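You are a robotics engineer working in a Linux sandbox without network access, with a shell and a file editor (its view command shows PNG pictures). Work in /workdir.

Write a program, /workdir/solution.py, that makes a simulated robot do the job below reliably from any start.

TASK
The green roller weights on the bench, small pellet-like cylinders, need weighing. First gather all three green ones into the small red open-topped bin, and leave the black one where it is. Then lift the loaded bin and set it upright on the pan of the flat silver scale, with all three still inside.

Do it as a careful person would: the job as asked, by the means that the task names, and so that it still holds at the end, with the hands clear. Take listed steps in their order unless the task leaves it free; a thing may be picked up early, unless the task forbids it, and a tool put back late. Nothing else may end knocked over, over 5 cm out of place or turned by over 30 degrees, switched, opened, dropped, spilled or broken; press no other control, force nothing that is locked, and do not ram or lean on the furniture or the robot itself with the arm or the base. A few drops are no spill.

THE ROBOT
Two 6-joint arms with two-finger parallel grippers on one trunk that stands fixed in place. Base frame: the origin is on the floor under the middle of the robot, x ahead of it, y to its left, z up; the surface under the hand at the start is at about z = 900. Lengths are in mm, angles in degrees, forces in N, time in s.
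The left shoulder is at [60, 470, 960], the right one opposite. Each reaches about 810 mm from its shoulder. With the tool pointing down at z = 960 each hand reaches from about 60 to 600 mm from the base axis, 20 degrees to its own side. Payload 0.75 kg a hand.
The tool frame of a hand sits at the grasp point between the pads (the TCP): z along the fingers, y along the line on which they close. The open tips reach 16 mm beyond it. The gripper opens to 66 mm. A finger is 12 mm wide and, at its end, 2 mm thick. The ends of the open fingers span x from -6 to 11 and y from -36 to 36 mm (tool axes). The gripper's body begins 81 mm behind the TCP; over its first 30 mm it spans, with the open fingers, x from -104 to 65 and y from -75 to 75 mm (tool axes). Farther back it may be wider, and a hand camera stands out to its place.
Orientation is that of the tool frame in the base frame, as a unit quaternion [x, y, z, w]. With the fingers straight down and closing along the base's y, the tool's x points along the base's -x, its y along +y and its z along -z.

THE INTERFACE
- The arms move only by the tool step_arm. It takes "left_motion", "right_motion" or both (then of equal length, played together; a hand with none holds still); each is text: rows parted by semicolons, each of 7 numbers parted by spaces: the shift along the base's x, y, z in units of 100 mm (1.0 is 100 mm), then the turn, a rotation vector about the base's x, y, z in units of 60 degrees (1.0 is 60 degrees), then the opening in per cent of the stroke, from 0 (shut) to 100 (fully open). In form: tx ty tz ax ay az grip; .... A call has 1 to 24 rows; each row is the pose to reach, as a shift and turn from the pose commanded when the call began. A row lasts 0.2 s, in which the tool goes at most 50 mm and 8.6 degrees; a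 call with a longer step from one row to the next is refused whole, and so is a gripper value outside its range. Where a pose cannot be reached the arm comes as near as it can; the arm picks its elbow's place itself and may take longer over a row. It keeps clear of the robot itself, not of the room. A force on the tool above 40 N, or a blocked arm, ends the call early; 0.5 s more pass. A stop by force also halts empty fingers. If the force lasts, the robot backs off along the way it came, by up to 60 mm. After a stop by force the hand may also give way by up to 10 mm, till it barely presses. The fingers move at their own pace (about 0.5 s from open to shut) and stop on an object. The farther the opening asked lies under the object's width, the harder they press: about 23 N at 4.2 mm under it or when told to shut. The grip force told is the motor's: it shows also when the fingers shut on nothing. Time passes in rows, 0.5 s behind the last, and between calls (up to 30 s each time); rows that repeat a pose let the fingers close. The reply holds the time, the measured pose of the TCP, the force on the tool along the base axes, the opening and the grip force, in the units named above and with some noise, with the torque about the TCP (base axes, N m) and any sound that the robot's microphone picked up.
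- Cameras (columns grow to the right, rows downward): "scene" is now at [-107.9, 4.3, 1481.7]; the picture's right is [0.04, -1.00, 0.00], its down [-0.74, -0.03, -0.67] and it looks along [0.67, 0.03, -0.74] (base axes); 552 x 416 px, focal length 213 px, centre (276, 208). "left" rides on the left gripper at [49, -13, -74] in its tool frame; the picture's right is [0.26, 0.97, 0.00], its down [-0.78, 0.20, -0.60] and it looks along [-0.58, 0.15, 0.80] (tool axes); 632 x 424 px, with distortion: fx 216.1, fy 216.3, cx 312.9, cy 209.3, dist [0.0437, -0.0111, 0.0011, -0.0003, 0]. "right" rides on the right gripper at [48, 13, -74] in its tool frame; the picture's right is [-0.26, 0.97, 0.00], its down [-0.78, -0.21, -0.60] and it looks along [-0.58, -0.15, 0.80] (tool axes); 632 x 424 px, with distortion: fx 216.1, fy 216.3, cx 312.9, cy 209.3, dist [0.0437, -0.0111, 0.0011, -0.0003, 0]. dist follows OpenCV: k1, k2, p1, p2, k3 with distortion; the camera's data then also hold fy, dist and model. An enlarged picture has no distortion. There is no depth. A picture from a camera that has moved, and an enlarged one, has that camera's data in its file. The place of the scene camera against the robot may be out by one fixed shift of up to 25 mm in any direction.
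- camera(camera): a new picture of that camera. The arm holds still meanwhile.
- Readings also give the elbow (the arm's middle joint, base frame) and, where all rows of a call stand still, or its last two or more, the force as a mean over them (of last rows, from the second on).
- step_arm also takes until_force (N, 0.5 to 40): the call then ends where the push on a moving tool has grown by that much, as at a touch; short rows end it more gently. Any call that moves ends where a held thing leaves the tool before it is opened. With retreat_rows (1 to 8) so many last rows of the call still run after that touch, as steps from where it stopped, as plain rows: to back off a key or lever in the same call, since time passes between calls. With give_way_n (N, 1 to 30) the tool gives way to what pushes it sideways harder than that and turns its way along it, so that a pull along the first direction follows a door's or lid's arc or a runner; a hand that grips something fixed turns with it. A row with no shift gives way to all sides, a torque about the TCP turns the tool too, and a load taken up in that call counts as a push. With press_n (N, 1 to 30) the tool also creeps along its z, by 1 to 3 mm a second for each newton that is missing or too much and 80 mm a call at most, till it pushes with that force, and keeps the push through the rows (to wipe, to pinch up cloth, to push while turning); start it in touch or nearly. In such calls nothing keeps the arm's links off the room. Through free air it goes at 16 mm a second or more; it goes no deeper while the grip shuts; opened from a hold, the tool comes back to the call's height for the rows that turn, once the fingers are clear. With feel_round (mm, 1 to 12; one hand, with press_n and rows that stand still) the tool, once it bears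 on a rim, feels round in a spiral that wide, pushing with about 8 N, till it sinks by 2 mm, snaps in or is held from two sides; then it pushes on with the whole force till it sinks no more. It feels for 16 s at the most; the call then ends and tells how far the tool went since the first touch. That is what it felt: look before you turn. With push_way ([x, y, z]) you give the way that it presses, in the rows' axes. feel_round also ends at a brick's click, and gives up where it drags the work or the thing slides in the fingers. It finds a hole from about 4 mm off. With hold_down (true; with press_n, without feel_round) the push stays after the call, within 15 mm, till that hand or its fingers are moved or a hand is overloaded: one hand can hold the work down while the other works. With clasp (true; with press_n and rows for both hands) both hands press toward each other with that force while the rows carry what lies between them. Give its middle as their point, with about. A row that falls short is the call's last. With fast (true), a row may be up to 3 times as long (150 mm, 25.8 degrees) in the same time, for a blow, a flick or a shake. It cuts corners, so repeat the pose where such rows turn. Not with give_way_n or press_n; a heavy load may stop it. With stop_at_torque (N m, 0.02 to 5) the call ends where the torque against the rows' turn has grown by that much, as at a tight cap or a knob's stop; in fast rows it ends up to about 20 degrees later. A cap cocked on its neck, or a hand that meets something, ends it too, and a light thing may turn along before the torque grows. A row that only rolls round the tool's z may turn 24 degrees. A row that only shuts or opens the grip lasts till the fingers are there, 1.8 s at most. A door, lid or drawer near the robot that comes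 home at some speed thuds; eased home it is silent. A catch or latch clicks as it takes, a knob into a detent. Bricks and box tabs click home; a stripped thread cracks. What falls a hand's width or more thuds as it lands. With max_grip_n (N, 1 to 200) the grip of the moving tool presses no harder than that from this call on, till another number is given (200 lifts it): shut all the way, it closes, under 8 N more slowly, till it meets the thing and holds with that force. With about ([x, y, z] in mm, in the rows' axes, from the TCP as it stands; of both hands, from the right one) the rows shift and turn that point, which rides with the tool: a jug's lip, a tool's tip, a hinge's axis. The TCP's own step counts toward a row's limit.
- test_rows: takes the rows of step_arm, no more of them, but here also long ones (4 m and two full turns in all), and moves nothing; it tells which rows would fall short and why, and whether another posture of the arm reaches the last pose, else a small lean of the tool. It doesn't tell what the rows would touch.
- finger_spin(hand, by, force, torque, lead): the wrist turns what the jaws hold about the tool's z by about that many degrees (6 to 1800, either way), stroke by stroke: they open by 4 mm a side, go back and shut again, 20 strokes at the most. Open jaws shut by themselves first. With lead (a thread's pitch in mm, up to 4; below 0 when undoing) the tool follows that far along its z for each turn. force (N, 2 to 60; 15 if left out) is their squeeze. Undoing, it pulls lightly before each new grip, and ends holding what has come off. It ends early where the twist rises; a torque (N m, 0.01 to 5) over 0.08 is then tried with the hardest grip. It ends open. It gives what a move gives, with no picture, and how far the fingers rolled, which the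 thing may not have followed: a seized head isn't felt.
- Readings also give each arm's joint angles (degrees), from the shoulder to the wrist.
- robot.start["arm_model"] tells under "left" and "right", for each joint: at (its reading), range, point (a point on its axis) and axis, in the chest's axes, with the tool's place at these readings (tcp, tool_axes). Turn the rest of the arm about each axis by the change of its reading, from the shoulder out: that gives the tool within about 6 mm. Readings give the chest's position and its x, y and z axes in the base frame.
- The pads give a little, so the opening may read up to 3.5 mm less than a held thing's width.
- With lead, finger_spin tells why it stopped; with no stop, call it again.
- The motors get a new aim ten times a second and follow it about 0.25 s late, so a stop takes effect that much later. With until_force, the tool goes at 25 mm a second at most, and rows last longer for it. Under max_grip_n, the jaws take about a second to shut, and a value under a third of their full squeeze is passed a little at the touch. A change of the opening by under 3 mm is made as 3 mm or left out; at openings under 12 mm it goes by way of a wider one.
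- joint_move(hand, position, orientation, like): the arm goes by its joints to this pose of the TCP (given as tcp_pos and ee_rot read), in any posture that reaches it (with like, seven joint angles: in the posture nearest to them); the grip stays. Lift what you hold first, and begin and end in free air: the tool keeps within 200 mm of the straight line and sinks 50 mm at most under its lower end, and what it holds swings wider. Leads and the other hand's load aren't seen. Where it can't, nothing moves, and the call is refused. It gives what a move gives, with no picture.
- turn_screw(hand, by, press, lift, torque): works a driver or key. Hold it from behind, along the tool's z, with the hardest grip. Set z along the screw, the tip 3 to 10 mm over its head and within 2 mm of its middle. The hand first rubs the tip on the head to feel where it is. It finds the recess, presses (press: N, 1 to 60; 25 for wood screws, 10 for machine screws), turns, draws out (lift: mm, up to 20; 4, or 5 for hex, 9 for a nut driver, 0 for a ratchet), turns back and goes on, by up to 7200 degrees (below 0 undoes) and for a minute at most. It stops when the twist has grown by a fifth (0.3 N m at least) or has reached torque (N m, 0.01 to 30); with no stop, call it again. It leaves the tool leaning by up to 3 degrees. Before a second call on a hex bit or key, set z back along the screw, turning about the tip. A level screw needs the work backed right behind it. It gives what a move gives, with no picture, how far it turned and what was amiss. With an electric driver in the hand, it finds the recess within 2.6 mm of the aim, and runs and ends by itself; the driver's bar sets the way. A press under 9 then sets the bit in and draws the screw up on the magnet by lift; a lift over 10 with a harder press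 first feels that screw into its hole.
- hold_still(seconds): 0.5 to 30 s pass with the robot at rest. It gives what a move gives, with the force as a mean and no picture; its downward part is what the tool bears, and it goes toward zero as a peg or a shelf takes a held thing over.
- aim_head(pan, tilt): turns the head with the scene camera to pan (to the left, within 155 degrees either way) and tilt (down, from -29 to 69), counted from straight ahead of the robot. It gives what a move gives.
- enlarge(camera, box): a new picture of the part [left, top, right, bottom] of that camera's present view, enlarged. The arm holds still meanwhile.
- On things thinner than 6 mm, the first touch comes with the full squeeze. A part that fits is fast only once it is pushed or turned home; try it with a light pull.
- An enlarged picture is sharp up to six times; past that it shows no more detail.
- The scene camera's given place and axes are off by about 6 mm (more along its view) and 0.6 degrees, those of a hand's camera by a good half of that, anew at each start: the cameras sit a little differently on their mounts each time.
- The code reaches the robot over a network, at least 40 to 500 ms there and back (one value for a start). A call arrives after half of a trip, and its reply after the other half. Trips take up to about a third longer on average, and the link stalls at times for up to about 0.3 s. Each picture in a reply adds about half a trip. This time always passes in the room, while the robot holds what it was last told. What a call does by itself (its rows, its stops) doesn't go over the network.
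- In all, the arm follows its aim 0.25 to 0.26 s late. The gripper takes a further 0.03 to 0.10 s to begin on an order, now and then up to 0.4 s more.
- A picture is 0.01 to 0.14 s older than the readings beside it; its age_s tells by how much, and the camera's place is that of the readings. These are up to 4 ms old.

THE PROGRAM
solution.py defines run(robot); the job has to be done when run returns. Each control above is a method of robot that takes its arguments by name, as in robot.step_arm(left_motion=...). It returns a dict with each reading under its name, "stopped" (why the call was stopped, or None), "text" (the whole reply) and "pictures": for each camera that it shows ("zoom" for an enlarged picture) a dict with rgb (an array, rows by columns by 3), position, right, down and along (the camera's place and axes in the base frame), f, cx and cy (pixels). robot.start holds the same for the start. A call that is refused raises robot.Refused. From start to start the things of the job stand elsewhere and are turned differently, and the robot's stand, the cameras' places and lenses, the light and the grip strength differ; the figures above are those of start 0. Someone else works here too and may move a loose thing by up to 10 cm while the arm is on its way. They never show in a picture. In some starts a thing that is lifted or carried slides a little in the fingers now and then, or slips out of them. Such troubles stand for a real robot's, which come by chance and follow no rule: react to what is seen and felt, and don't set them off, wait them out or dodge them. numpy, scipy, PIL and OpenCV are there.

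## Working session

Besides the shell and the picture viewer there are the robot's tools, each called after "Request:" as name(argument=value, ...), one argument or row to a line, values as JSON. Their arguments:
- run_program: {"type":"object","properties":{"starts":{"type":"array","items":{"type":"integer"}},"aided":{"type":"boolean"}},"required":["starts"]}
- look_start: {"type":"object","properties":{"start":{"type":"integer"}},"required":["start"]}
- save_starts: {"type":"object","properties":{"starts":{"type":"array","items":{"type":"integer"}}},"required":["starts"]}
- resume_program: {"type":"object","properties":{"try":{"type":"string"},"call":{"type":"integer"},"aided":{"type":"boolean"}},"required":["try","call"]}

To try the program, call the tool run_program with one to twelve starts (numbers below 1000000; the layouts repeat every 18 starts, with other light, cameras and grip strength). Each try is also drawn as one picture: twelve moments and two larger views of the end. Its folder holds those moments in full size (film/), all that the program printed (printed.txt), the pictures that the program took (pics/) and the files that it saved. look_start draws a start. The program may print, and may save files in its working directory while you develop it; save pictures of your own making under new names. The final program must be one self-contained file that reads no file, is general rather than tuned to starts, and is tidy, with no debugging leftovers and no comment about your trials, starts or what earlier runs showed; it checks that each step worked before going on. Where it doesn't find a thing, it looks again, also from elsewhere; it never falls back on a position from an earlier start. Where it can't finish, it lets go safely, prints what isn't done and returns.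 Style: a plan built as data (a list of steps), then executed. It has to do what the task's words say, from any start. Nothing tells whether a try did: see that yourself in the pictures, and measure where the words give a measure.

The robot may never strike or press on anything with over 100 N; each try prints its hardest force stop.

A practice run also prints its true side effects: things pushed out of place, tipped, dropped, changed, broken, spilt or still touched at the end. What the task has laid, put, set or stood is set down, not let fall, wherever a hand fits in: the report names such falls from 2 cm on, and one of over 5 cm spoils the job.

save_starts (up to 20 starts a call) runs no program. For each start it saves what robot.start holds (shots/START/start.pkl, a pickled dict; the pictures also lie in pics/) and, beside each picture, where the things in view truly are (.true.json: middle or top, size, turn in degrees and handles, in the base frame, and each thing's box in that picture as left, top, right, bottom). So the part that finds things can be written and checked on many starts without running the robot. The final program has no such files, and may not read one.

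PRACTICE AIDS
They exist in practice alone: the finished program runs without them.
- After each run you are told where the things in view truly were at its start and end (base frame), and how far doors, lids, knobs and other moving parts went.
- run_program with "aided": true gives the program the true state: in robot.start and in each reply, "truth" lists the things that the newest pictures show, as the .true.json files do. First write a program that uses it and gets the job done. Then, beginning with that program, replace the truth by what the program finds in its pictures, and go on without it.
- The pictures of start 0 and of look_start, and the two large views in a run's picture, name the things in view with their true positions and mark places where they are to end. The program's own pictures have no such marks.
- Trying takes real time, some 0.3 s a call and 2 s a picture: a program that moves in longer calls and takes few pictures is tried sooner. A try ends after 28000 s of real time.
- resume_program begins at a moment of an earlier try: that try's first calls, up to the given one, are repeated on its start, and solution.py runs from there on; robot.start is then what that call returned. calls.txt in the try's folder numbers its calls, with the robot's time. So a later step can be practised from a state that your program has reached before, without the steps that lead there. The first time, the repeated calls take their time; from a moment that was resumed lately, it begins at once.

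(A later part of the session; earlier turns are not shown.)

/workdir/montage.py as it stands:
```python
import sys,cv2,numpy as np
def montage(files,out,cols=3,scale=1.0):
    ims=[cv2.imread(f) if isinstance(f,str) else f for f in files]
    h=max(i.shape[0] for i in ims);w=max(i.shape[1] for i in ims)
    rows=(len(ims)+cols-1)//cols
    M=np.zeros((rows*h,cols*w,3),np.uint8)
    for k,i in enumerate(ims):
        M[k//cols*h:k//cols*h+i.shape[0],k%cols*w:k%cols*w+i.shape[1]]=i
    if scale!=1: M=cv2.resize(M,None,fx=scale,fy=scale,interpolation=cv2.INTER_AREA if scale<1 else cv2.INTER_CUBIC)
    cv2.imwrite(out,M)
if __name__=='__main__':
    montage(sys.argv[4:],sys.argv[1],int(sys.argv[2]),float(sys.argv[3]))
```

View /workdir/m1.png

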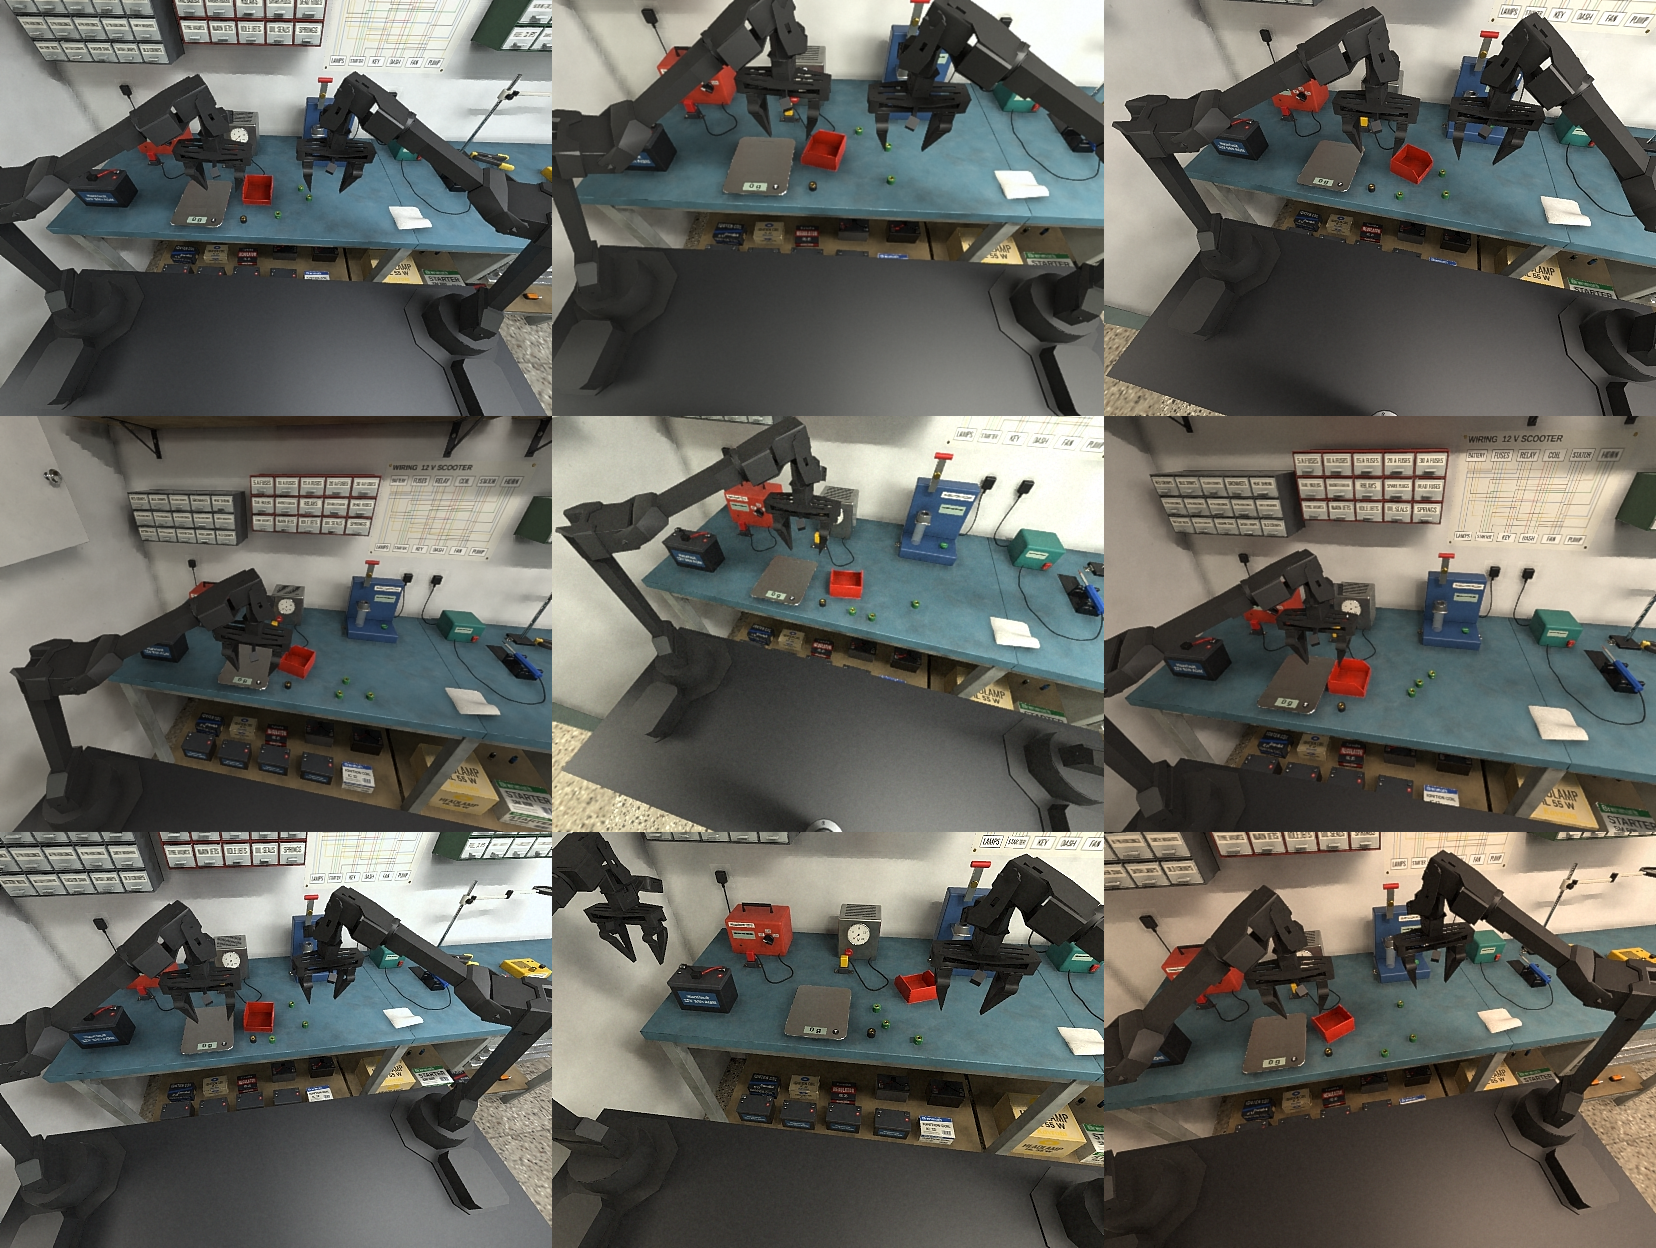

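View /workdir/m2.png

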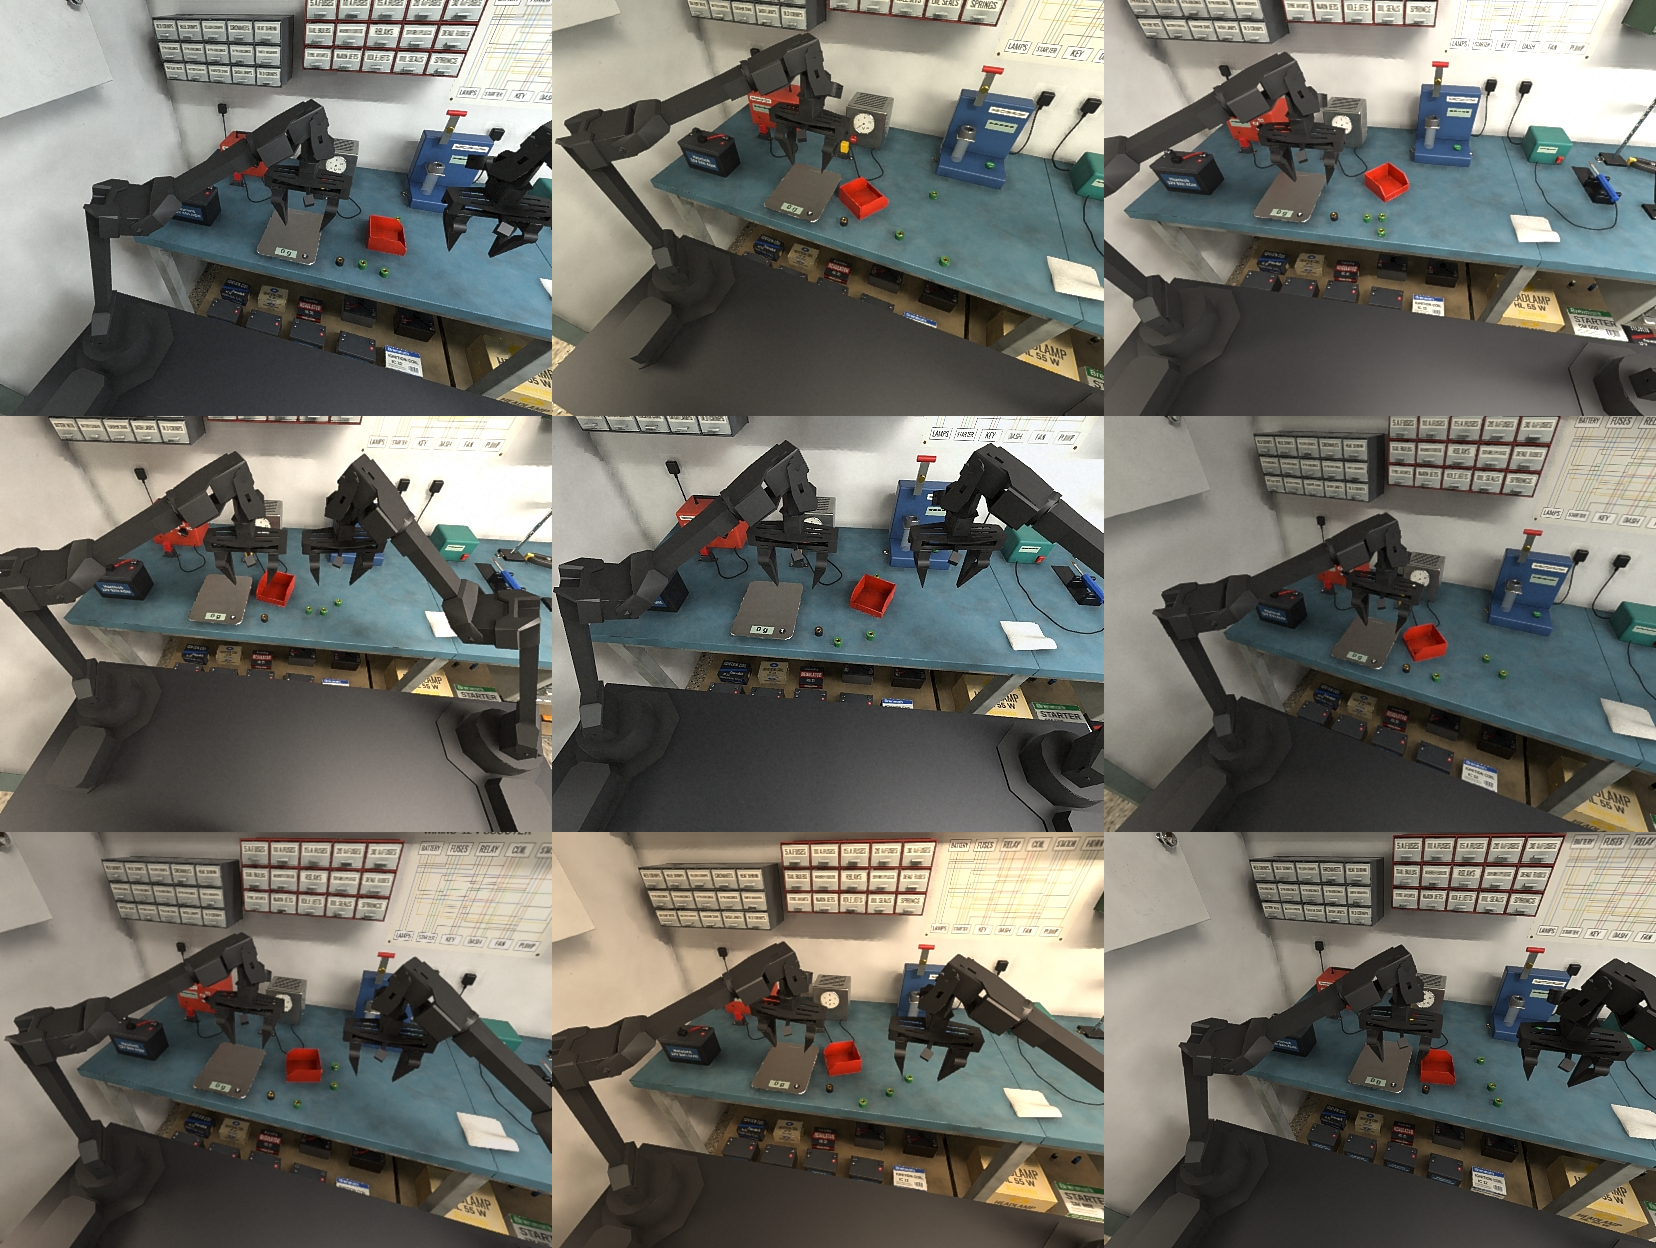

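```bash
cd /workdir; cat > layouts.py <<'E'
import json,numpy as np
def layout(s):
    T={}
    for c in ['scene','left','right']:
        for t in json.load(open(f'/workdir/shots/{s}/pics/000_{c}.true.json'))['things']:
            T[(t['name'],tuple(t.get('centre',t.get('top'))))]=t
    g=lambda n:[t for k,t in sorted(T.items()) if k[0]==n]
    return dict(bin=g('parts bin')[0],pan=g('parts scale pan')[0],scale=g('parts scale')[0],greens=g('sixteen gram roller weight'),black=g('worn roller weight')[0])
if __name__=='__main__':
    for s in range(18):
        L=layout(s)
        d=lambda p:'%d/%d'%(np.hypot(p[0]-60,p[1]-470),np.hypot(p[0]-60,p[1]+470))
        print(s,'pan',d(L['pan']['top']),'bin',d(L['bin']['centre']),'rollers',[d(g['centre']) for g in L['greens']])
E
python3 layouts.py
cat > solution.py <<'E'
import numpy as np, pickle
from scipy.spatial.transform import Rotation as R
LOG=[]
def run(robot):
    st={'r':robot.start}
    def call(name,**k):
        r=getattr(robot,name)(**k); st['r']=r if 'left_tcp_pos' in r else st['r']
        LOG.append((name,k,r)); print(name,{a:(b if not isinstance(b,str) else b[-50:]) for a,b in k.items()},list(r.get('pictures',{})),r.get('stopped'))
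        return r
    def rows(d,rv,g,n=None,hold=1):
        n=n or int(max(1,np.ceil(np.linalg.norm(d)/30),np.ceil(np.degrees(np.linalg.norm(rv))/7)))
        L=[list(d*(i/n)/100)+list(np.degrees(rv)*(i/n)/60)+[g] for i in list(range(1,n+1))+[n]*hold]
        return ';'.join(' '.join('%.4f'%x for x in r) for r in L)
    def goto(h,p,Rm,g=100):
        r=st['r']
        d=np.array(p,float)-r[h+'_tcp_pos']; rv=(Rm*R.from_quat(r[h+'_ee_rot']).inv()).as_rotvec()
        r=call('step_arm',**{h+'_motion':rows(d,rv,g)})
        print('   want',p,'got',r[h+'_tcp_pos'],np.round(np.degrees((Rm*R.from_quat(r[h+'_ee_rot']).inv()).as_rotvec()),1),r[h+'_contact_force'],r['time_s'])
        return r
    def ori(yaw,tilt):
        return R.from_euler('z',yaw,degrees=True)*R.from_euler('y',-tilt,degrees=True)*R.from_quat([0,1,0,0])
    print(robot.start.keys())
    r=goto('left',[250,400,1150],ori(0,0)); print(r['text']); print(r.keys())
    goto('right',[250,-400,1150],ori(0,0))
    r=call('camera',camera='scene'); print(r['text'])
    r=call('enlarge',camera='scene',box=[160,150,340,250]); print(r['text'], {k:v for k,v in r['pictures']['zoom'].items() if k!='rgb'},r['pictures']['zoom']['rgb'].shape)
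    call('enlarge',camera='scene',box=[222,160,314,229])
    for z in (1060,1000,960,935):
        goto('left',[365,-4,z],ori(-57,10))
        goto('left',[365,-4,z],ori(-57,10))
        call('camera',camera='left')
    call('enlarge',camera='scene',box=[210,120,350,225])
    call('enlarge',camera='left',box=[200,100,420,260])
    pickle.dump(LOG,open('log.pkl','wb'))
E
```

```text
0 pan 423/817 bin 569/678 rollers ['563/556', '704/528', '710/584']
1 pan 450/773 bin 592/650 rollers ['695/446', '765/546', '744/653']
2 pan 401/862 bin 576/657 rollers ['482/603', '614/507', '651/575']
3 pan 535/825 bin 645/708 rollers ['684/520', '770/468', '740/552']
4 pan 401/862 bin 526/691 rollers ['538/540', '489/597', '690/494']
5 pan 384/907 bin 459/777 rollers ['574/609', '615/618', '670/619']
6 pan 520/756 bin 646/616 rollers ['613/524', '751/474', '793/585']
7 pan 590/745 bin 874/660 rollers ['733/480', '690/573', '712/638']
8 pan 450/773 bin 579/643 rollers ['624/442', '728/396', '804/526']
9 pan 520/756 bin 739/578 rollers ['661/486', '619/536', '834/636']
10 pan 401/862 bin 505/712 rollers ['631/440', '544/559', '712/632']
11 pan 432/929 bin 626/734 rollers ['498/610', '490/674', '528/643']
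12 pan 423/817 bin 555/688 rollers ['634/514', '595/551', '699/509']
13 pan 450/773 bin 694/566 rollers ['526/537', '615/480', '773/635']
14 pan 447/884 bin 552/748 rollers ['515/633', '703/546', '694/613']
15 pan 401/862 bin 558/697 rollers ['474/614', '605/586', '656/644']
16 pan 467/841 bin 589/719 rollers ['545/560', '636/529', '720/533']
17 pan 520/756 bin 638/619 rollers ['741/437', '756/488', '797/591']
```

Request:
run_program(
  starts=[0],
  aided=true,
)

```text
start 0: the program ran to its end; ended at 24 s after 19 calls; force stops 0; side effects: none; picture: runs/002_start0/film.png
truly, at the start (base frame, mm): sixteen gram roller weight middle [452.0, -115.0, 909.0], turned 143.0 degrees; parts bin middle [468.0, 72.0, 926.0], turned -91.0 degrees; sixteen gram roller weight middle [365.0, -4.0, 909.0], turned -86.0 degrees; sixteen gram roller weight middle [501.0, -87.0, 909.0], turned 48.0 degrees; parts scale pan top [428.0, 260.0, 918.0], turned -90.0 degrees; parts scale tare button middle [324.0, 205.0, 919.0], slid to -0.0 (shut 0.0, open 2.0); worn roller weight middle [340.0, 110.0, 909.0], turned 90.0 degrees; parts scale middle [410.0, 260.0, 909.0], turned -90.0 degrees; test plug lead middle [606.0, 117.0, 910.0]; test plug middle [630.0, 210.0, 942.0], turned 90.0 degrees; cloth middle [384.0, -454.0, 905.0], its own corners [[425.0, -503.0, 901.0], [428.0, -497.0, 902.0], [431.0, -493.0, 903.0], [424.0, -497.0, 906.0]], 29% lying open
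truly, at the end (base frame, mm): sixteen gram roller weight middle [452.0, -115.0, 909.0], turned 143.0 degrees; parts bin middle [468.0, 72.0, 926.0], turned -91.0 degrees; sixteen gram roller weight middle [365.0, -4.0, 909.0], turned -86.0 degrees; sixteen gram roller weight middle [501.0, -87.0, 909.0], turned 48.0 degrees; parts scale pan top [428.0, 260.0, 918.0], turned -90.0 degrees; worn roller weight middle [340.0, 110.0, 909.0], turned 90.0 degrees; test plug lead middle [606.0, 117.0, 910.0]; parts scale middle [410.0, 260.0, 909.0], turned -90.0 degrees; cloth middle [384.0, -454.0, 905.0], its own corners [[425.0, -503.0, 901.0], [428.0, -497.0, 902.0], [431.0, -493.0, 903.0], [424.0, -497.0, 906.0]], 29% lying open; test plug middle [630.0, 210.0, 942.0], turned 90.0 degrees; load key middle [701.0, 200.0, 934.0], slid to -0.0 (shut 0.0, open 4.0); soldering iron lead middle [511.0, -578.0, 906.0]; injector test key middle [700.0, -250.0, 949.0], slid to -0.0 (shut 0.0, open 4.0); battery load tester middle [768.0, 170.0, 975.0], turned -90.0 degrees
truly, parts that move: parts scale tare button slides from 0 (shut) to 2 (open) mm: -0 at the start, -0 to -0 on the way, -0 at the end; load key slides from 0 (shut) to 4 (open) mm: -0 at the start, -0 to -0 on the way, -0 at the end; injector fuel head turns from 0 (shut) to 85 (open) degrees: 85 at the start, 85 to 85 on the way, 85 at the end; injector test key slides from 0 (shut) to 4 (open) mm: -0 at the start, -0 to -0 on the way, -0 at the end
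bow', "left joints allow a turn about the tool's z of", 'chest position', 'chest axes', 'head pan, tilt', 'truth', 'pictures'])
step_arm {'right_motion': '850 -2.9000 0.1140 0.0076 -0.0076 -0.0019 100.0000'} [] None
   want [250, -400, 1150] got [252.5, -399.6, 1153.4] [-0.5 -0.5  0.2] [8.4, 5.0, 8.6] 5.9
camera {'camera': 'scene'} ['scene'] None
taken
enlarge {'camera': 'scene', 'box': [160, 150, 340, 250]} ['zoom'] None
3.07 times; it has an f, cx and cy of its own {'position': array([-107.9,    4.3, 1481.7]), 'right': array([ 0.0439, -0.999 ,  0.    ]), 'down': array([-0.744 , -0.0327, -0.6674]), 'along': array([ 0.6667,  0.0293, -0.7447]), 'f': 653.2, 'cx': 355.7, 'cy': 232.5, 'age_s': 0.046} (416, 552, 3)
enlarge {'camera': 'scene', 'box': [222, 160, 314, 229]} ['zoom'] None
step_arm {'left_motion': '0 -4.0440 -0.9700 -0.0804 -0.1609 -0.9487 100.0000'} [] None
   want [365, -4, 1060] got [365.1, -3.9, 1051.0] [ 0.3 -0.6 -0.1] [-14.5, 24.8, -12.3] 11.5
step_arm {'left_motion': '010 -0.0010 0.0900 0.0043 -0.0102 -0.0018 100.0000'} [] None
   want [365, -4, 1060] got [364.6, -4.4, 1062.2] [0.6 0.3 0.1] [-0.9, 1.0, 1.6] 12.8
camera {'camera': 'left'} ['left'] None
step_arm {'left_motion': '.0040 0.0040 -0.6220 0.0096 0.0044 0.0017 100.0000'} [] None
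   want [365, -4, 1000] got [364.1, -3.0, 979.3] [-1.9 -1.   0.2] [10.9, -17.8, 2.2] 15.0
step_arm {'left_motion': '090 -0.0100 0.2070 -0.0323 -0.0163 0.0037 100.0000'} [] None
   want [365, -4, 1000] got [364.6, -4.1, 997.5] [-0.7 -0.5  0.2] [13.7, -21.3, 4.6] 16.2
camera {'camera': 'left'} ['left'] None
step_arm {'left_motion': '040 0.0010 -0.3750 -0.0122 -0.0076 0.0032 100.0000'} [] None
   want [365, -4, 960] got [365.5, -2.7, 963.2] [ 0.3  0.3 -0. ] [17.6, -26.3, 4.1] 18.2
step_arm {'left_motion': '050 -0.0130 -0.0320 0.0055 0.0045 -0.0002 100.0000'} [] None
   want [365, -4, 960] got [364.7, -3.6, 963.4] [ 0.5  0.1 -0.1] [5.0, -7.8, -1.9] 19.4
camera {'camera': 'left'} ['left'] None
step_arm {'left_motion': '030 -0.0040 -0.2840 0.0090 0.0024 -0.0025 100.0000'} [] None
   want [365, -4, 935] got [364.7, -2.5, 942.8] [ 0.5  0.3 -0.1] [10.6, -14.6, 4.6] 21.2
step_arm {'left_motion': '030 -0.0150 -0.0780 0.0083 0.0051 -0.0018 100.0000'} [] None
   want [365, -4, 935] got [364.7, -3.3, 941.9] [ 0.5  0.7 -0.1] [-4.0, 8.0, 0.4] 22.5
camera {'camera': 'left'} ['left'] None
enlarge {'camera': 'scene', 'box': [210, 120, 350, 225]} ['zoom'] None
enlarge {'camera': 'left', 'box': [200, 100, 420, 260]} ['zoom'] None
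```

```bash
cd /workdir; ls runs/002_start0 runs/002_start0/pics runs/002_start0/film; head -c 3000 runs/002_start0/printed.txt; cat runs/002_start0/calls.txt | cut -c1-150|head -30
```

```text
runs/002_start0:
calls.txt
film
film.png
log.pkl
pics
printed.txt
solution.py

runs/002_start0/film:
00_0s.png
01_6s.png
02_6s.png
03_6s.png
04_6s.png
05_12s.png
06_12s.png
07_17s.png
08_17s.png
09_22s.png
10_22s.png
11_24s.png

runs/002_start0/pics:
000_left.json
000_left.png
000_right.json
000_right.png
000_scene.json
000_scene.png
004_scene.json
004_scene.png
005_zoom.json
005_zoom.png
006_zoom.json
006_zoom.png
010_left.json
010_left.png
013_left.json
013_left.png
017_left.json
017_left.png
021_left.json
021_left.png
022_zoom.json
022_zoom.png
023_zoom.json
023_zoom.png
dict_keys(['stopped', 'text', 'time_s', 'left_tcp_pos', 'left_ee_rot', 'left_contact_force', 'left_ft_torque', 'left_grip_width', 'left_grasp_force', 'left_joint angles', 'left_elbow', 'right_tcp_pos', 'right_ee_rot', 'right_contact_force', 'right_ft_torque', 'right_grip_width', 'right_grasp_force', 'right_joint angles', 'right_elbow', 'chest position', 'chest axes', 'head pan, tilt', 'truth', 'pictures', 'arm_model'])
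step_arm {'left_motion': '0960 2.6940 0.1190 -0.0095 -0.0057 0.0000 100.0000'} [] None
   want [250, 400, 1150] got [250.9, 399.7, 1157.7] [ 0.3 -0.3 -0.1] [7.7, -4.5, 5.7] 2.7
time_s: 2.7
left_tcp_pos: [250.9, 399.7, 1157.7]
left_ee_rot: [-0.001, 1.0, -0.003, -0.003]
left_contact_force: [7.7, -4.5, 5.7]
left_ft_torque: [-0.03, -0.41, 0.08]
left_grip_width: 66.0
left_grasp_force: 0.0
left_joint angles: [19.7, -26.0, 0.0, 96.2, 0.5, 110.0, 20.0]
left_elbow: [-14.0, 496.0, 1256.0]
right_tcp_pos: [268.5, -110.0, 1138.6]
right_ee_rot: [-0.001, 1.0, -0.004, -0.004]
right_contact_force: [-1.4, -2.1, -2.6]
right_ft_torque: [0.11, -0.13, -0.02]
right_grip_width: 66.0
right_grasp_force: 0.0
right_joint angles: [59.9, 15.4, 0.0, 54.1, 0.1, 111.1, 59.8]
right_elbow: [129.1, -350.9, 1233.1]
left joints allow a turn about the tool's z of: [190.0, -150.0]
chest position: [0.0, 0.2, 959.7]
chest axes: [[1.0, 0.0, 0.0], [0.0, 1.0, 0.0], [0.0, 0.0, 1.0]]
head pan, tilt: [2.5, 48.1]
dict_keys(['stopped', 'text', 'time_s', 'left_tcp_pos', 'left_ee_rot', 'left_contact_force', 'left_ft_torque', 'left_grip_width', 'left_grasp_force', 'left_joint angles', 'left_elbow', 'right_tcp_pos', 'right_ee_rot', 'right_contact_force', 'right_ft_torque', 'right_grip_width', 'right_grasp_force', 'right_joint angles', 'right_elbow', "left joints allow a turn about the tool's z of", 'chest position', 'chest axes', 'head pan, tilt', 'truth', 'pictures'])
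step_arm {'right_motion': '850 -2.9000 0.1140 0.0076 -0.0076 -0.0019 100.0000'} [] None
   want [250, -400, 1150] got [252.5, -399.6, 1153.4] [-0.5 -0.5  0.2] [8.4, 5.0, 8.6] 5.9
camera {'camera': 'scene'} ['scene'] None
taken
enlarge {'camera': 'scene', 'box': [160, 150, 340, 250]} ['zoom'] None
3.07 times; it has an f, cx and cy of its own {'position': array([-107.9,    4.3, 1481.7]), 'right': array([ 0.0439, -0.999 ,  0.    ]), 'down': array([-0.744 , -0.0327, -0.6674]), 'along': array([ 0.6667,  0.0293, -0.7447]), 'f': 653.2, 'cx': 355.7, 'cy': 232.5, 'age_s': 0.046} (416, 552, 3)
enlarge {'camera': 'scene', 'box': [222, 160, 314, 229]} ['zoom'] None
step_arm {'left_motion': '0 -4.0440 -0.9700 -0.0804 -0.1609 -0.9487 100.0000'} [] None
   want [365, -4, 1060] got [365.1, -3.9, 1051.0] [ 0.3 -0.6 -0.1] [-14.5, 24.8, -12.3] 11.5
step_arm {'left_motion': '010 -0.0010 0.0900 0.0043 -0.0102 -0.0018 100.0000'} [] None
   want [365, -4, 1060] got [364.6, -4.4, 1062.2] [0.6 0.3 0.1] [-0.9, 1.0, 1.6] 12.8
camera {'camera': 'left'} ['left'] None
step_arm {'left_motion': '.0040 0.0040 -0.6220 0.0096 0.0044 0.0017 100.0000'} []1 2.7 s step_arm
2 5.9 s step_arm
3 6.2 s camera
4 6.8 s enlarge
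5 7.3 s enlarge
6 11.5 s step_arm
7 12.8 s step_arm
8 13.1 s camera
9 15.0 s step_arm
10 16.2 s step_arm
11 16.6 s camera
12 18.2 s step_arm
13 19.4 s step_arm
14 19.8 s camera
15 21.2 s step_arm
16 22.5 s step_arm
17 22.9 s camera
18 23.4 s enlarge
19 23.9 s enlarge
```

View /workdir/runs/002_start0/film.png

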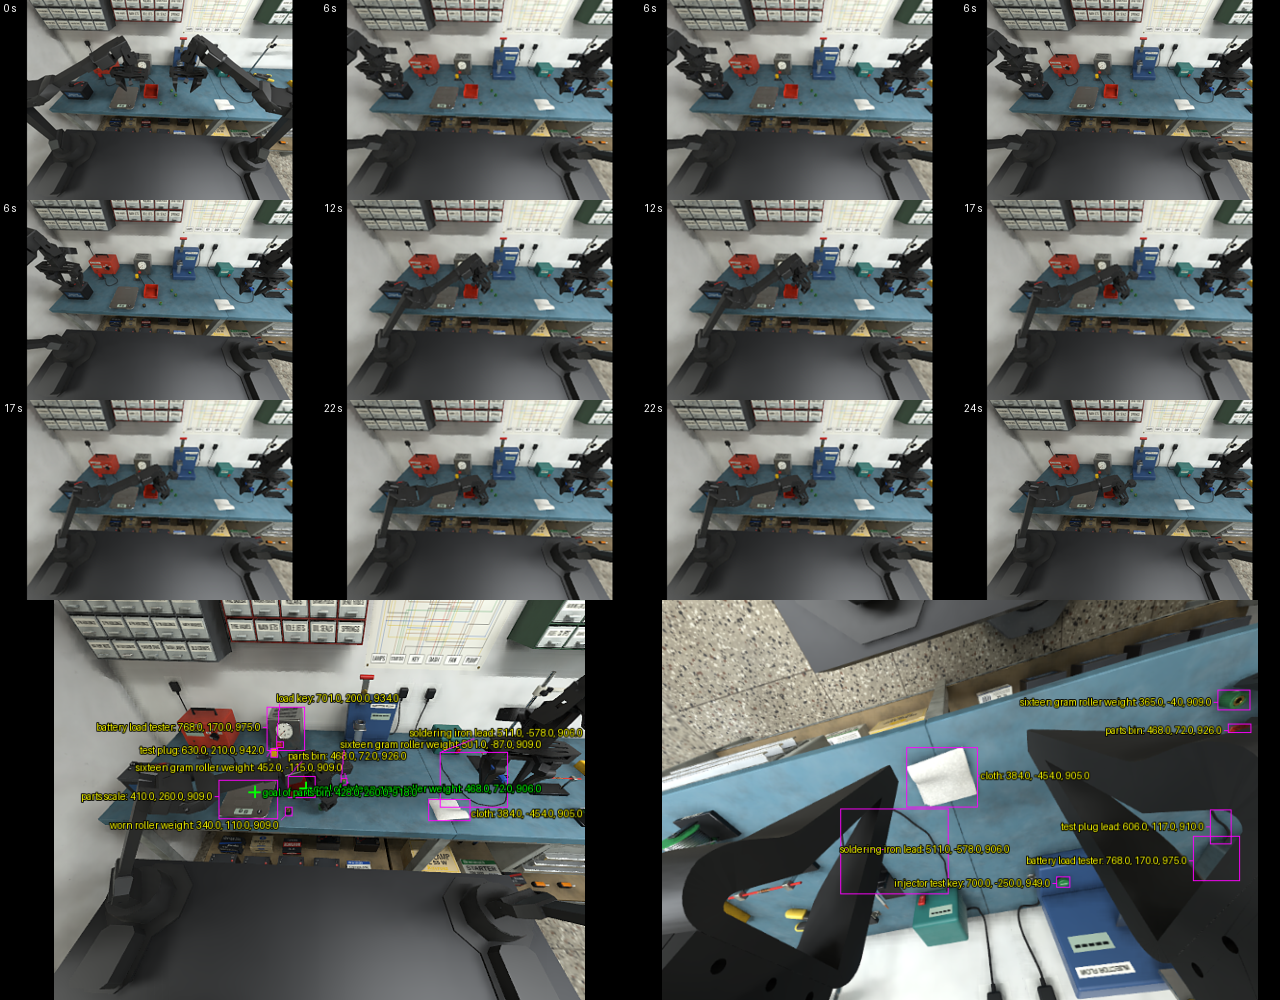

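```bash
cd /workdir; P=runs/002_start0/pics; python3 montage.py m1.png 3 1 $P/005_zoom.png $P/006_zoom.png $P/022_zoom.png $P/010_left.png $P/013_left.png $P/017_left.png $P/021_left.png $P/023_zoom.png; cat $P/023_zoom.json
```

```text
{"position": [319.7, 40.3, 1005.1], "right": [0.6725, 0.7388, -0.0444], "down": [0.5246, -0.4336, 0.7327], "along": [0.5221, -0.516, -0.6791], "f": 573.6, "cx": 323.2, "cy": 287.3, "age_s": 0.044}
```

View /workdir/m1.png

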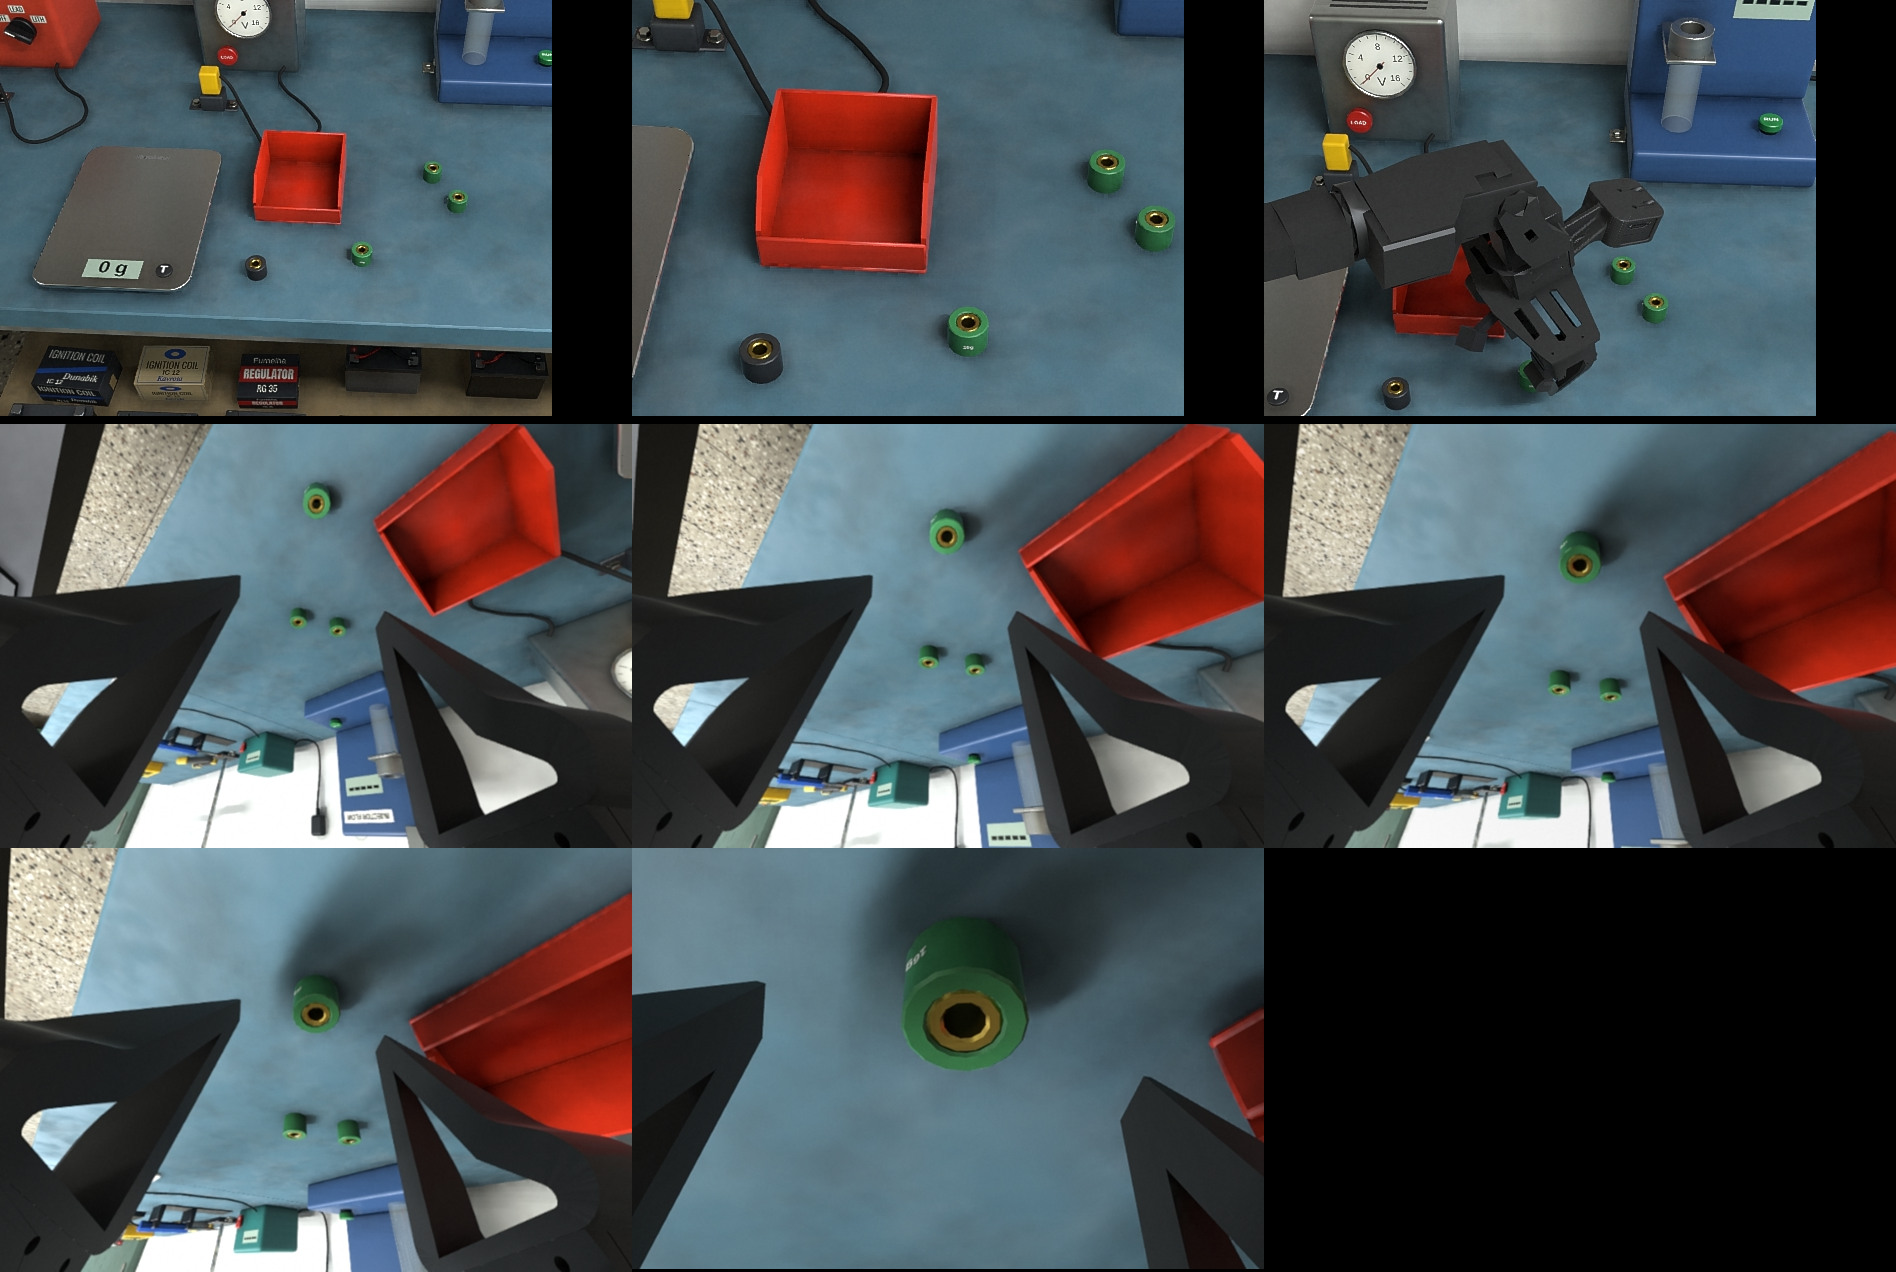

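```bash
cd /workdir; mkdir -p dev; cat > dev/lib.py <<'E'
import numpy as np, pickle, cv2
from scipy.spatial.transform import Rotation as R
def ori(yaw,tilt,roll=0):
    return R.from_euler('z',yaw,degrees=True)*R.from_euler('y',-tilt,degrees=True)*R.from_euler('z',roll,degrees=True)*R.from_quat([0,1,0,0])
SH={'left':np.array([60,470,960.]),'right':np.array([60,-470,960.])}
def azim(h,p): return np.degrees(np.arctan2(p[1]-SH[h][1],p[0]-SH[h][0]))
class Bot:
    def __init__(s,robot):
        s.robot=robot; s.r=robot.start; s.log=[('start',{},robot.start,None)]
        s.cmd={h:[np.array(s.r[h+'_tcp_pos'],float),R.from_quat(s.r[h+'_ee_rot'])] for h in SH}
        s.grip={h:100 for h in SH}
    def call(s,name,**k):
        r=getattr(s.robot,name)(**k)
        if 'left_tcp_pos' in r: s.r=r
        s.log.append((name,k,r,{h:(s.cmd[h][0].copy(),s.cmd[h][1].as_quat()) for h in SH}))
        return r
    def go(s,h,p=None,Rm=None,g=None,hold=2,step=30,**kw):
        p=s.cmd[h][0] if p is None else np.array(p,float); Rm=s.cmd[h][1] if Rm is None else Rm
        if g is not None: s.grip[h]=g
        g=s.grip[h]
        d=p-s.cmd[h][0]; rv=(Rm*s.cmd[h][1].inv()).as_rotvec()
        n=int(max(1,np.ceil(np.linalg.norm(d)/step),np.ceil(np.degrees(np.linalg.norm(rv))/8)))
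        n=min(n,24-hold)
        L=[list(d*(i/n)/100)+list(np.degrees(rv)*(i/n)/60)+[g] for i in list(range(1,n+1))+[n]*hold]
        s.cmd[h]=[p,Rm]
        r=s.call('step_arm',**{h+'_motion':';'.join(' '.join('%.5f'%x for x in r) for r in L)},**kw)
        s.show(h)
        return r
    def show(s,h):
        r=s.r;p,Rm=s.cmd[h]
        print(h[0],'cmd',np.round(p),'err',np.round(r[h+'_tcp_pos']-p,1),np.round(np.degrees((R.from_quat(r[h+'_ee_rot'])*Rm.inv()).as_rotvec()),1),'F',r[h+'_contact_force'],'w',r[h+'_grip_width'],r[h+'_grasp_force'],'t',r['time_s'],r['stopped'] or '')
    def save(s): pickle.dump(s.log,open('log.pkl','wb'))
    def zoom(s,pic,P,half):
        d=np.array(P)-pic['position'];z=d@pic['along']
        u=pic['cx']+pic['f']*(d@pic['right'])/z;v=pic['cy']+pic['f']*(d@pic['down'])/z
        w=pic['f']*half/z
        return s.call('enlarge',camera='scene',box=[int(u-w),int(v-w*.75),int(u+w),int(v+w*.75)])
E
cat > dev/e2.py <<'E'
def run(robot):
    b=Bot(robot)
    b.go('right',[250,-400,1150],ori(0,0))
    h='left'
    # finger profiles for the scene camera
    b.go(h,[300,100,1130],ori(0,0))
    pic=b.call('camera',camera='scene')['pictures']['scene']
    for Rm,g in ((ori(0,40),100),(ori(0,40),35),(ori(0,40,-90),35)):
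        b.go(h,[400,100,1130],Rm,g,hold=3)
        b.zoom(pic,b.r[h+'_tcp_pos']-Rm.apply([0,0,60]),150)
    b.go(h,[330,100,1100],ori(-50,0),100)
    for p,t in (([365,-4,1020],25),([365,-4,990],25),([365,-4,960],25),([365,-4,950],25),([365,-4,945],25),([365,-4,940],25),([365,-4,945],25),([365,-4,950],25),([365,-4,955],25),([365,-4,960],25),([365,-4,965],25),([365,-4,1000],25)):
        b.go(h,p,ori(azim(h,p),t))
    b.call('hold_still',seconds=3); b.show(h)
    b.call('camera',camera=h)
    for p,t in (([370,-4,1000],25),([375,-4,1000],25),([380,-4,1000],25),([375,-4,1000],25),([370,-4,1000],25),([365,-4,1000],25)):
        b.go(h,p,ori(azim(h,p),t))
    for p,t,r in (([468,72,1020],25,0),([468,72,1020],25,45),([468,72,1020],25,-45),([468,72,1020],45,0),([501,-87,1000],50,0),([440,130,1020],0,0),([400,200,1020],0,0),([400,200,1020],0,-90)):
        b.go(h,p,ori(azim(h,p),t,r))
        b.call('camera',camera=h)
    b.go(h,[300,300,1130],ori(0,0)); b.go(h,[250,400,1150],ori(0,0))
    h='right'
    b.go(h,[350,-200,1100],ori(45,10))
    for p,t,r in (([452,-115,1020],15,0),([452,-115,960],15,0),([501,-87,980],25,0),([468,72,1020],45,0),([468,72,1000],40,0),([365,-4,1000],20,30)):
        b.go(h,p,ori(azim(h,p),t,r))
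        b.call('camera',camera=h)
    b.save()
E
cat dev/lib.py dev/e2.py > solution.py
```

```text
(no output)
```

Request:
run_program(
  starts=[0],
  aided=true,
)

```text
start 0: the program ran to its end; ended at 101 s after 61 calls; force stops 0; side effects: none; picture: runs/003_start0/film.png
truly, at the start (base frame, mm): sixteen gram roller weight middle [452.0, -115.0, 909.0], turned 143.0 degrees; parts bin middle [468.0, 72.0, 926.0], turned -91.0 degrees; sixteen gram roller weight middle [365.0, -4.0, 909.0], turned -86.0 degrees; sixteen gram roller weight middle [501.0, -87.0, 909.0], turned 48.0 degrees; parts scale pan top [428.0, 260.0, 918.0], turned -90.0 degrees; parts scale tare button middle [324.0, 205.0, 919.0], slid to -0.0 (shut 0.0, open 2.0); worn roller weight middle [340.0, 110.0, 909.0], turned 90.0 degrees; parts scale middle [410.0, 260.0, 909.0], turned -90.0 degrees; test plug lead middle [606.0, 117.0, 910.0]; test plug middle [630.0, 210.0, 942.0], turned 90.0 degrees; cloth middle [384.0, -454.0, 905.0], its own corners [[425.0, -503.0, 901.0], [428.0, -497.0, 902.0], [431.0, -493.0, 903.0], [424.0, -497.0, 906.0]], 29% lying open
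truly, at the end (base frame, mm): sixteen gram roller weight middle [452.0, -115.0, 909.0], turned 143.0 degrees; parts bin middle [468.0, 72.0, 926.0], turned -91.0 degrees; sixteen gram roller weight middle [365.0, -4.0, 909.0], turned -86.0 degrees; sixteen gram roller weight middle [501.0, -87.0, 909.0], turned 48.0 degrees; parts scale pan top [428.0, 260.0, 918.0], turned -90.0 degrees; worn roller weight middle [340.0, 110.0, 909.0], turned 90.0 degrees; parts scale tare button middle [324.0, 205.0, 919.0], slid to -0.0 (shut 0.0, open 2.0); test plug lead middle [606.0, 117.0, 910.0]; parts scale middle [410.0, 260.0, 909.0], turned -90.0 degrees; flat lead battery middle [420.0, 600.0, 959.0], turned -90.0 degrees; test plug middle [630.0, 210.0, 942.0], turned 90.0 degrees; load key middle [701.0, 200.0, 934.0], slid to -0.0 (shut 0.0, open 4.0); charging plug lead middle [604.0, 438.0, 910.0]; injector fuel head middle [735.0, -150.0, 1172.0], turned to 85.0 degrees (shut 0.0, open 85.0); battery load tester middle [768.0, 170.0, 975.0], turned -90.0 degrees; charging plug middle [630.0, 530.0, 942.0], turned 90.0 degrees
truly, parts that move: parts scale tare button slides from 0 (shut) to 2 (open) mm: -0 at the start, -0 to -0 on the way, -0 at the end; load key slides from 0 (shut) to 4 (open) mm: -0 at the start, -0 to -0 on the way, -0 at the end; injector fuel head turns from 0 (shut) to 85 (open) degrees: 85 at the start, 85 to 85 on the way, 85 at the end; injector test key slides from 0 (shut) to 4 (open) mm: -0 at the start, -0 to -0 on the way, -0 at the end
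 
l cmd [ 365.   -4. 1000.] err [ -1.9   1.5 -14.3] [ 1.   1.7 -0.3] F [0.2, 2.6, -6.2] w 66.0 0.0 t 40.7 
l cmd [ 370.   -4. 1000.] err [-4.   1.4 -7.6] [ 0.6  1.5 -0.4] F [-8.3, 13.3, -7.1] w 66.0 0.1 t 42.7 
l cmd [ 375.   -4. 1000.] err [-3.4  2.2 -1.9] [ 0.2  1.1 -0.4] F [-12.7, 17.9, -7.1] w 66.0 0.0 t 44.2 
l cmd [ 380.   -4. 1000.] err [-3.4  3.1 -1. ] [ 0.1  1.1 -0.6] F [-14.1, 18.4, -6.8] w 66.0 0.0 t 45.6 
l cmd [ 375.   -4. 1000.] err [ 0.8  3.  -3. ] [ 0.3  1.1 -0.1] F [6.6, -9.5, 7.1] w 66.0 0.1 t 47.1 
l cmd [ 370.   -4. 1000.] err [  1.1   2.6 -11.3] [ 0.6  1.4 -0.1] F [8.4, -13.8, 3.3] w 66.0 0.0 t 48.6 
l cmd [ 365.   -4. 1000.] err [ -0.2   1.9 -15.8] [ 1.2  1.7 -0.1] F [12.5, -18.0, 2.8] w 66.0 0.1 t 50.0 
l cmd [ 468.   72. 1020.] err [-4.1  0.7 -5.7] [ 0.1  1.2 -0.6] F [-11.7, 10.5, -6.6] w 66.0 0.0 t 52.3 
l cmd [ 468.   72. 1020.] err [-1.3  1.4 -4.9] [ 0.1  0.5 -0.3] F [4.8, -4.8, 3.9] w 66.0 0.1 t 55.2 
l cmd [ 468.   72. 1020.] err [-2.7  1.7 -1.7] [ 0.3  1.8 -0.3] F [-17.8, 16.1, -8.6] w 66.0 0.0 t 59.5 
l cmd [ 468.   72. 1020.] err [  1.3   2.2 -16.7] [ 1.1  1.8 -0.6] F [16.3, -14.2, 0.9] w 66.0 0.1 t 62.7 
l cmd [ 501.  -87. 1000.] err [-1.8  3.5 -6.9] [ 0.2  1.1 -0.6] F [-18.8, 25.8, -5.2] w 66.0 0.1 t 65.6 
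l cmd [ 440.  130. 1020.] err [  1.3  -1.6 -16.9] [ 0.7  2.5 -0.2] F [0.3, -1.7, -6.9] w 66.0 0.0 t 69.0 
l cmd [ 400.  200. 1020.] err [-0.5  1.1 -7.7] [ 0.4  2.1 -0.1] F [17.1, -13.9, 5.6] w 66.0 0.0 t 71.6 
l cmd [ 400.  200. 1020.] err [-1.8  3.2 -2.4] [1.1 2.4 0.1] F [-9.4, 7.5, -7.0] w 66.0 0.1 t 75.7 
l cmd [ 300.  300. 1130.] err [ 1.7 -2.5 -1.1] [-0.2  0.3 -0.5] F [11.7, -9.3, 7.9] w 66.0 0.0 t 80.9 
l cmd [ 250.  400. 1150.] err [ 4.7 -0.6  2.6] [-0.6  0.  -0.1] F [8.7, -5.9, 8.3] w 66.0 0.1 t 82.9 
r cmd [ 350. -200. 1100.] err [-1.6 -2.8  1.6] [ 0.5  0.9 -0.3] F [-5.7, -6.5, -3.8] w 66.0 0.2 t 85.8 
r cmd [ 452. -115. 1020.] err [-5.5 -5.4  2.4] [0.2 1.  0.4] F [-14.7, -13.6, -4.7] w 66.0 0.1 t 88.3 
r cmd [ 452. -115.  960.] err [-2.9 -3.1  6.1] [0.8 0.3 0.1] F [2.8, 1.0, 5.6] w 66.0 0.1 t 90.5 
r cmd [501. -87. 980.] err [-6.2 -5.2 -0.3] [0.3 1.  0.4] F [-14.8, -10.5, -1.4] w 66.0 0.0 t 92.7 
r cmd [ 468.   72. 1020.] err [-2.6 -4.  -4.7] [-0.1  1.1  0.6] F [-15.9, -21.3, -5.0] w 66.0 0.1 t 95.7 
r cmd [ 468.   72. 1000.] err [-2.2 -4.2 -3.1] [-0.   0.8  0.6] F [-17.6, -24.5, -7.2] w 66.0 0.1 t 97.7 
r cmd [ 365.   -4. 1000.] err [ -0.6  -3.1 -17.7] [-1.4  2.3 -0.1] F [12.2, 17.3, -0.5] w 66.0 0.0 t 100.5
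```

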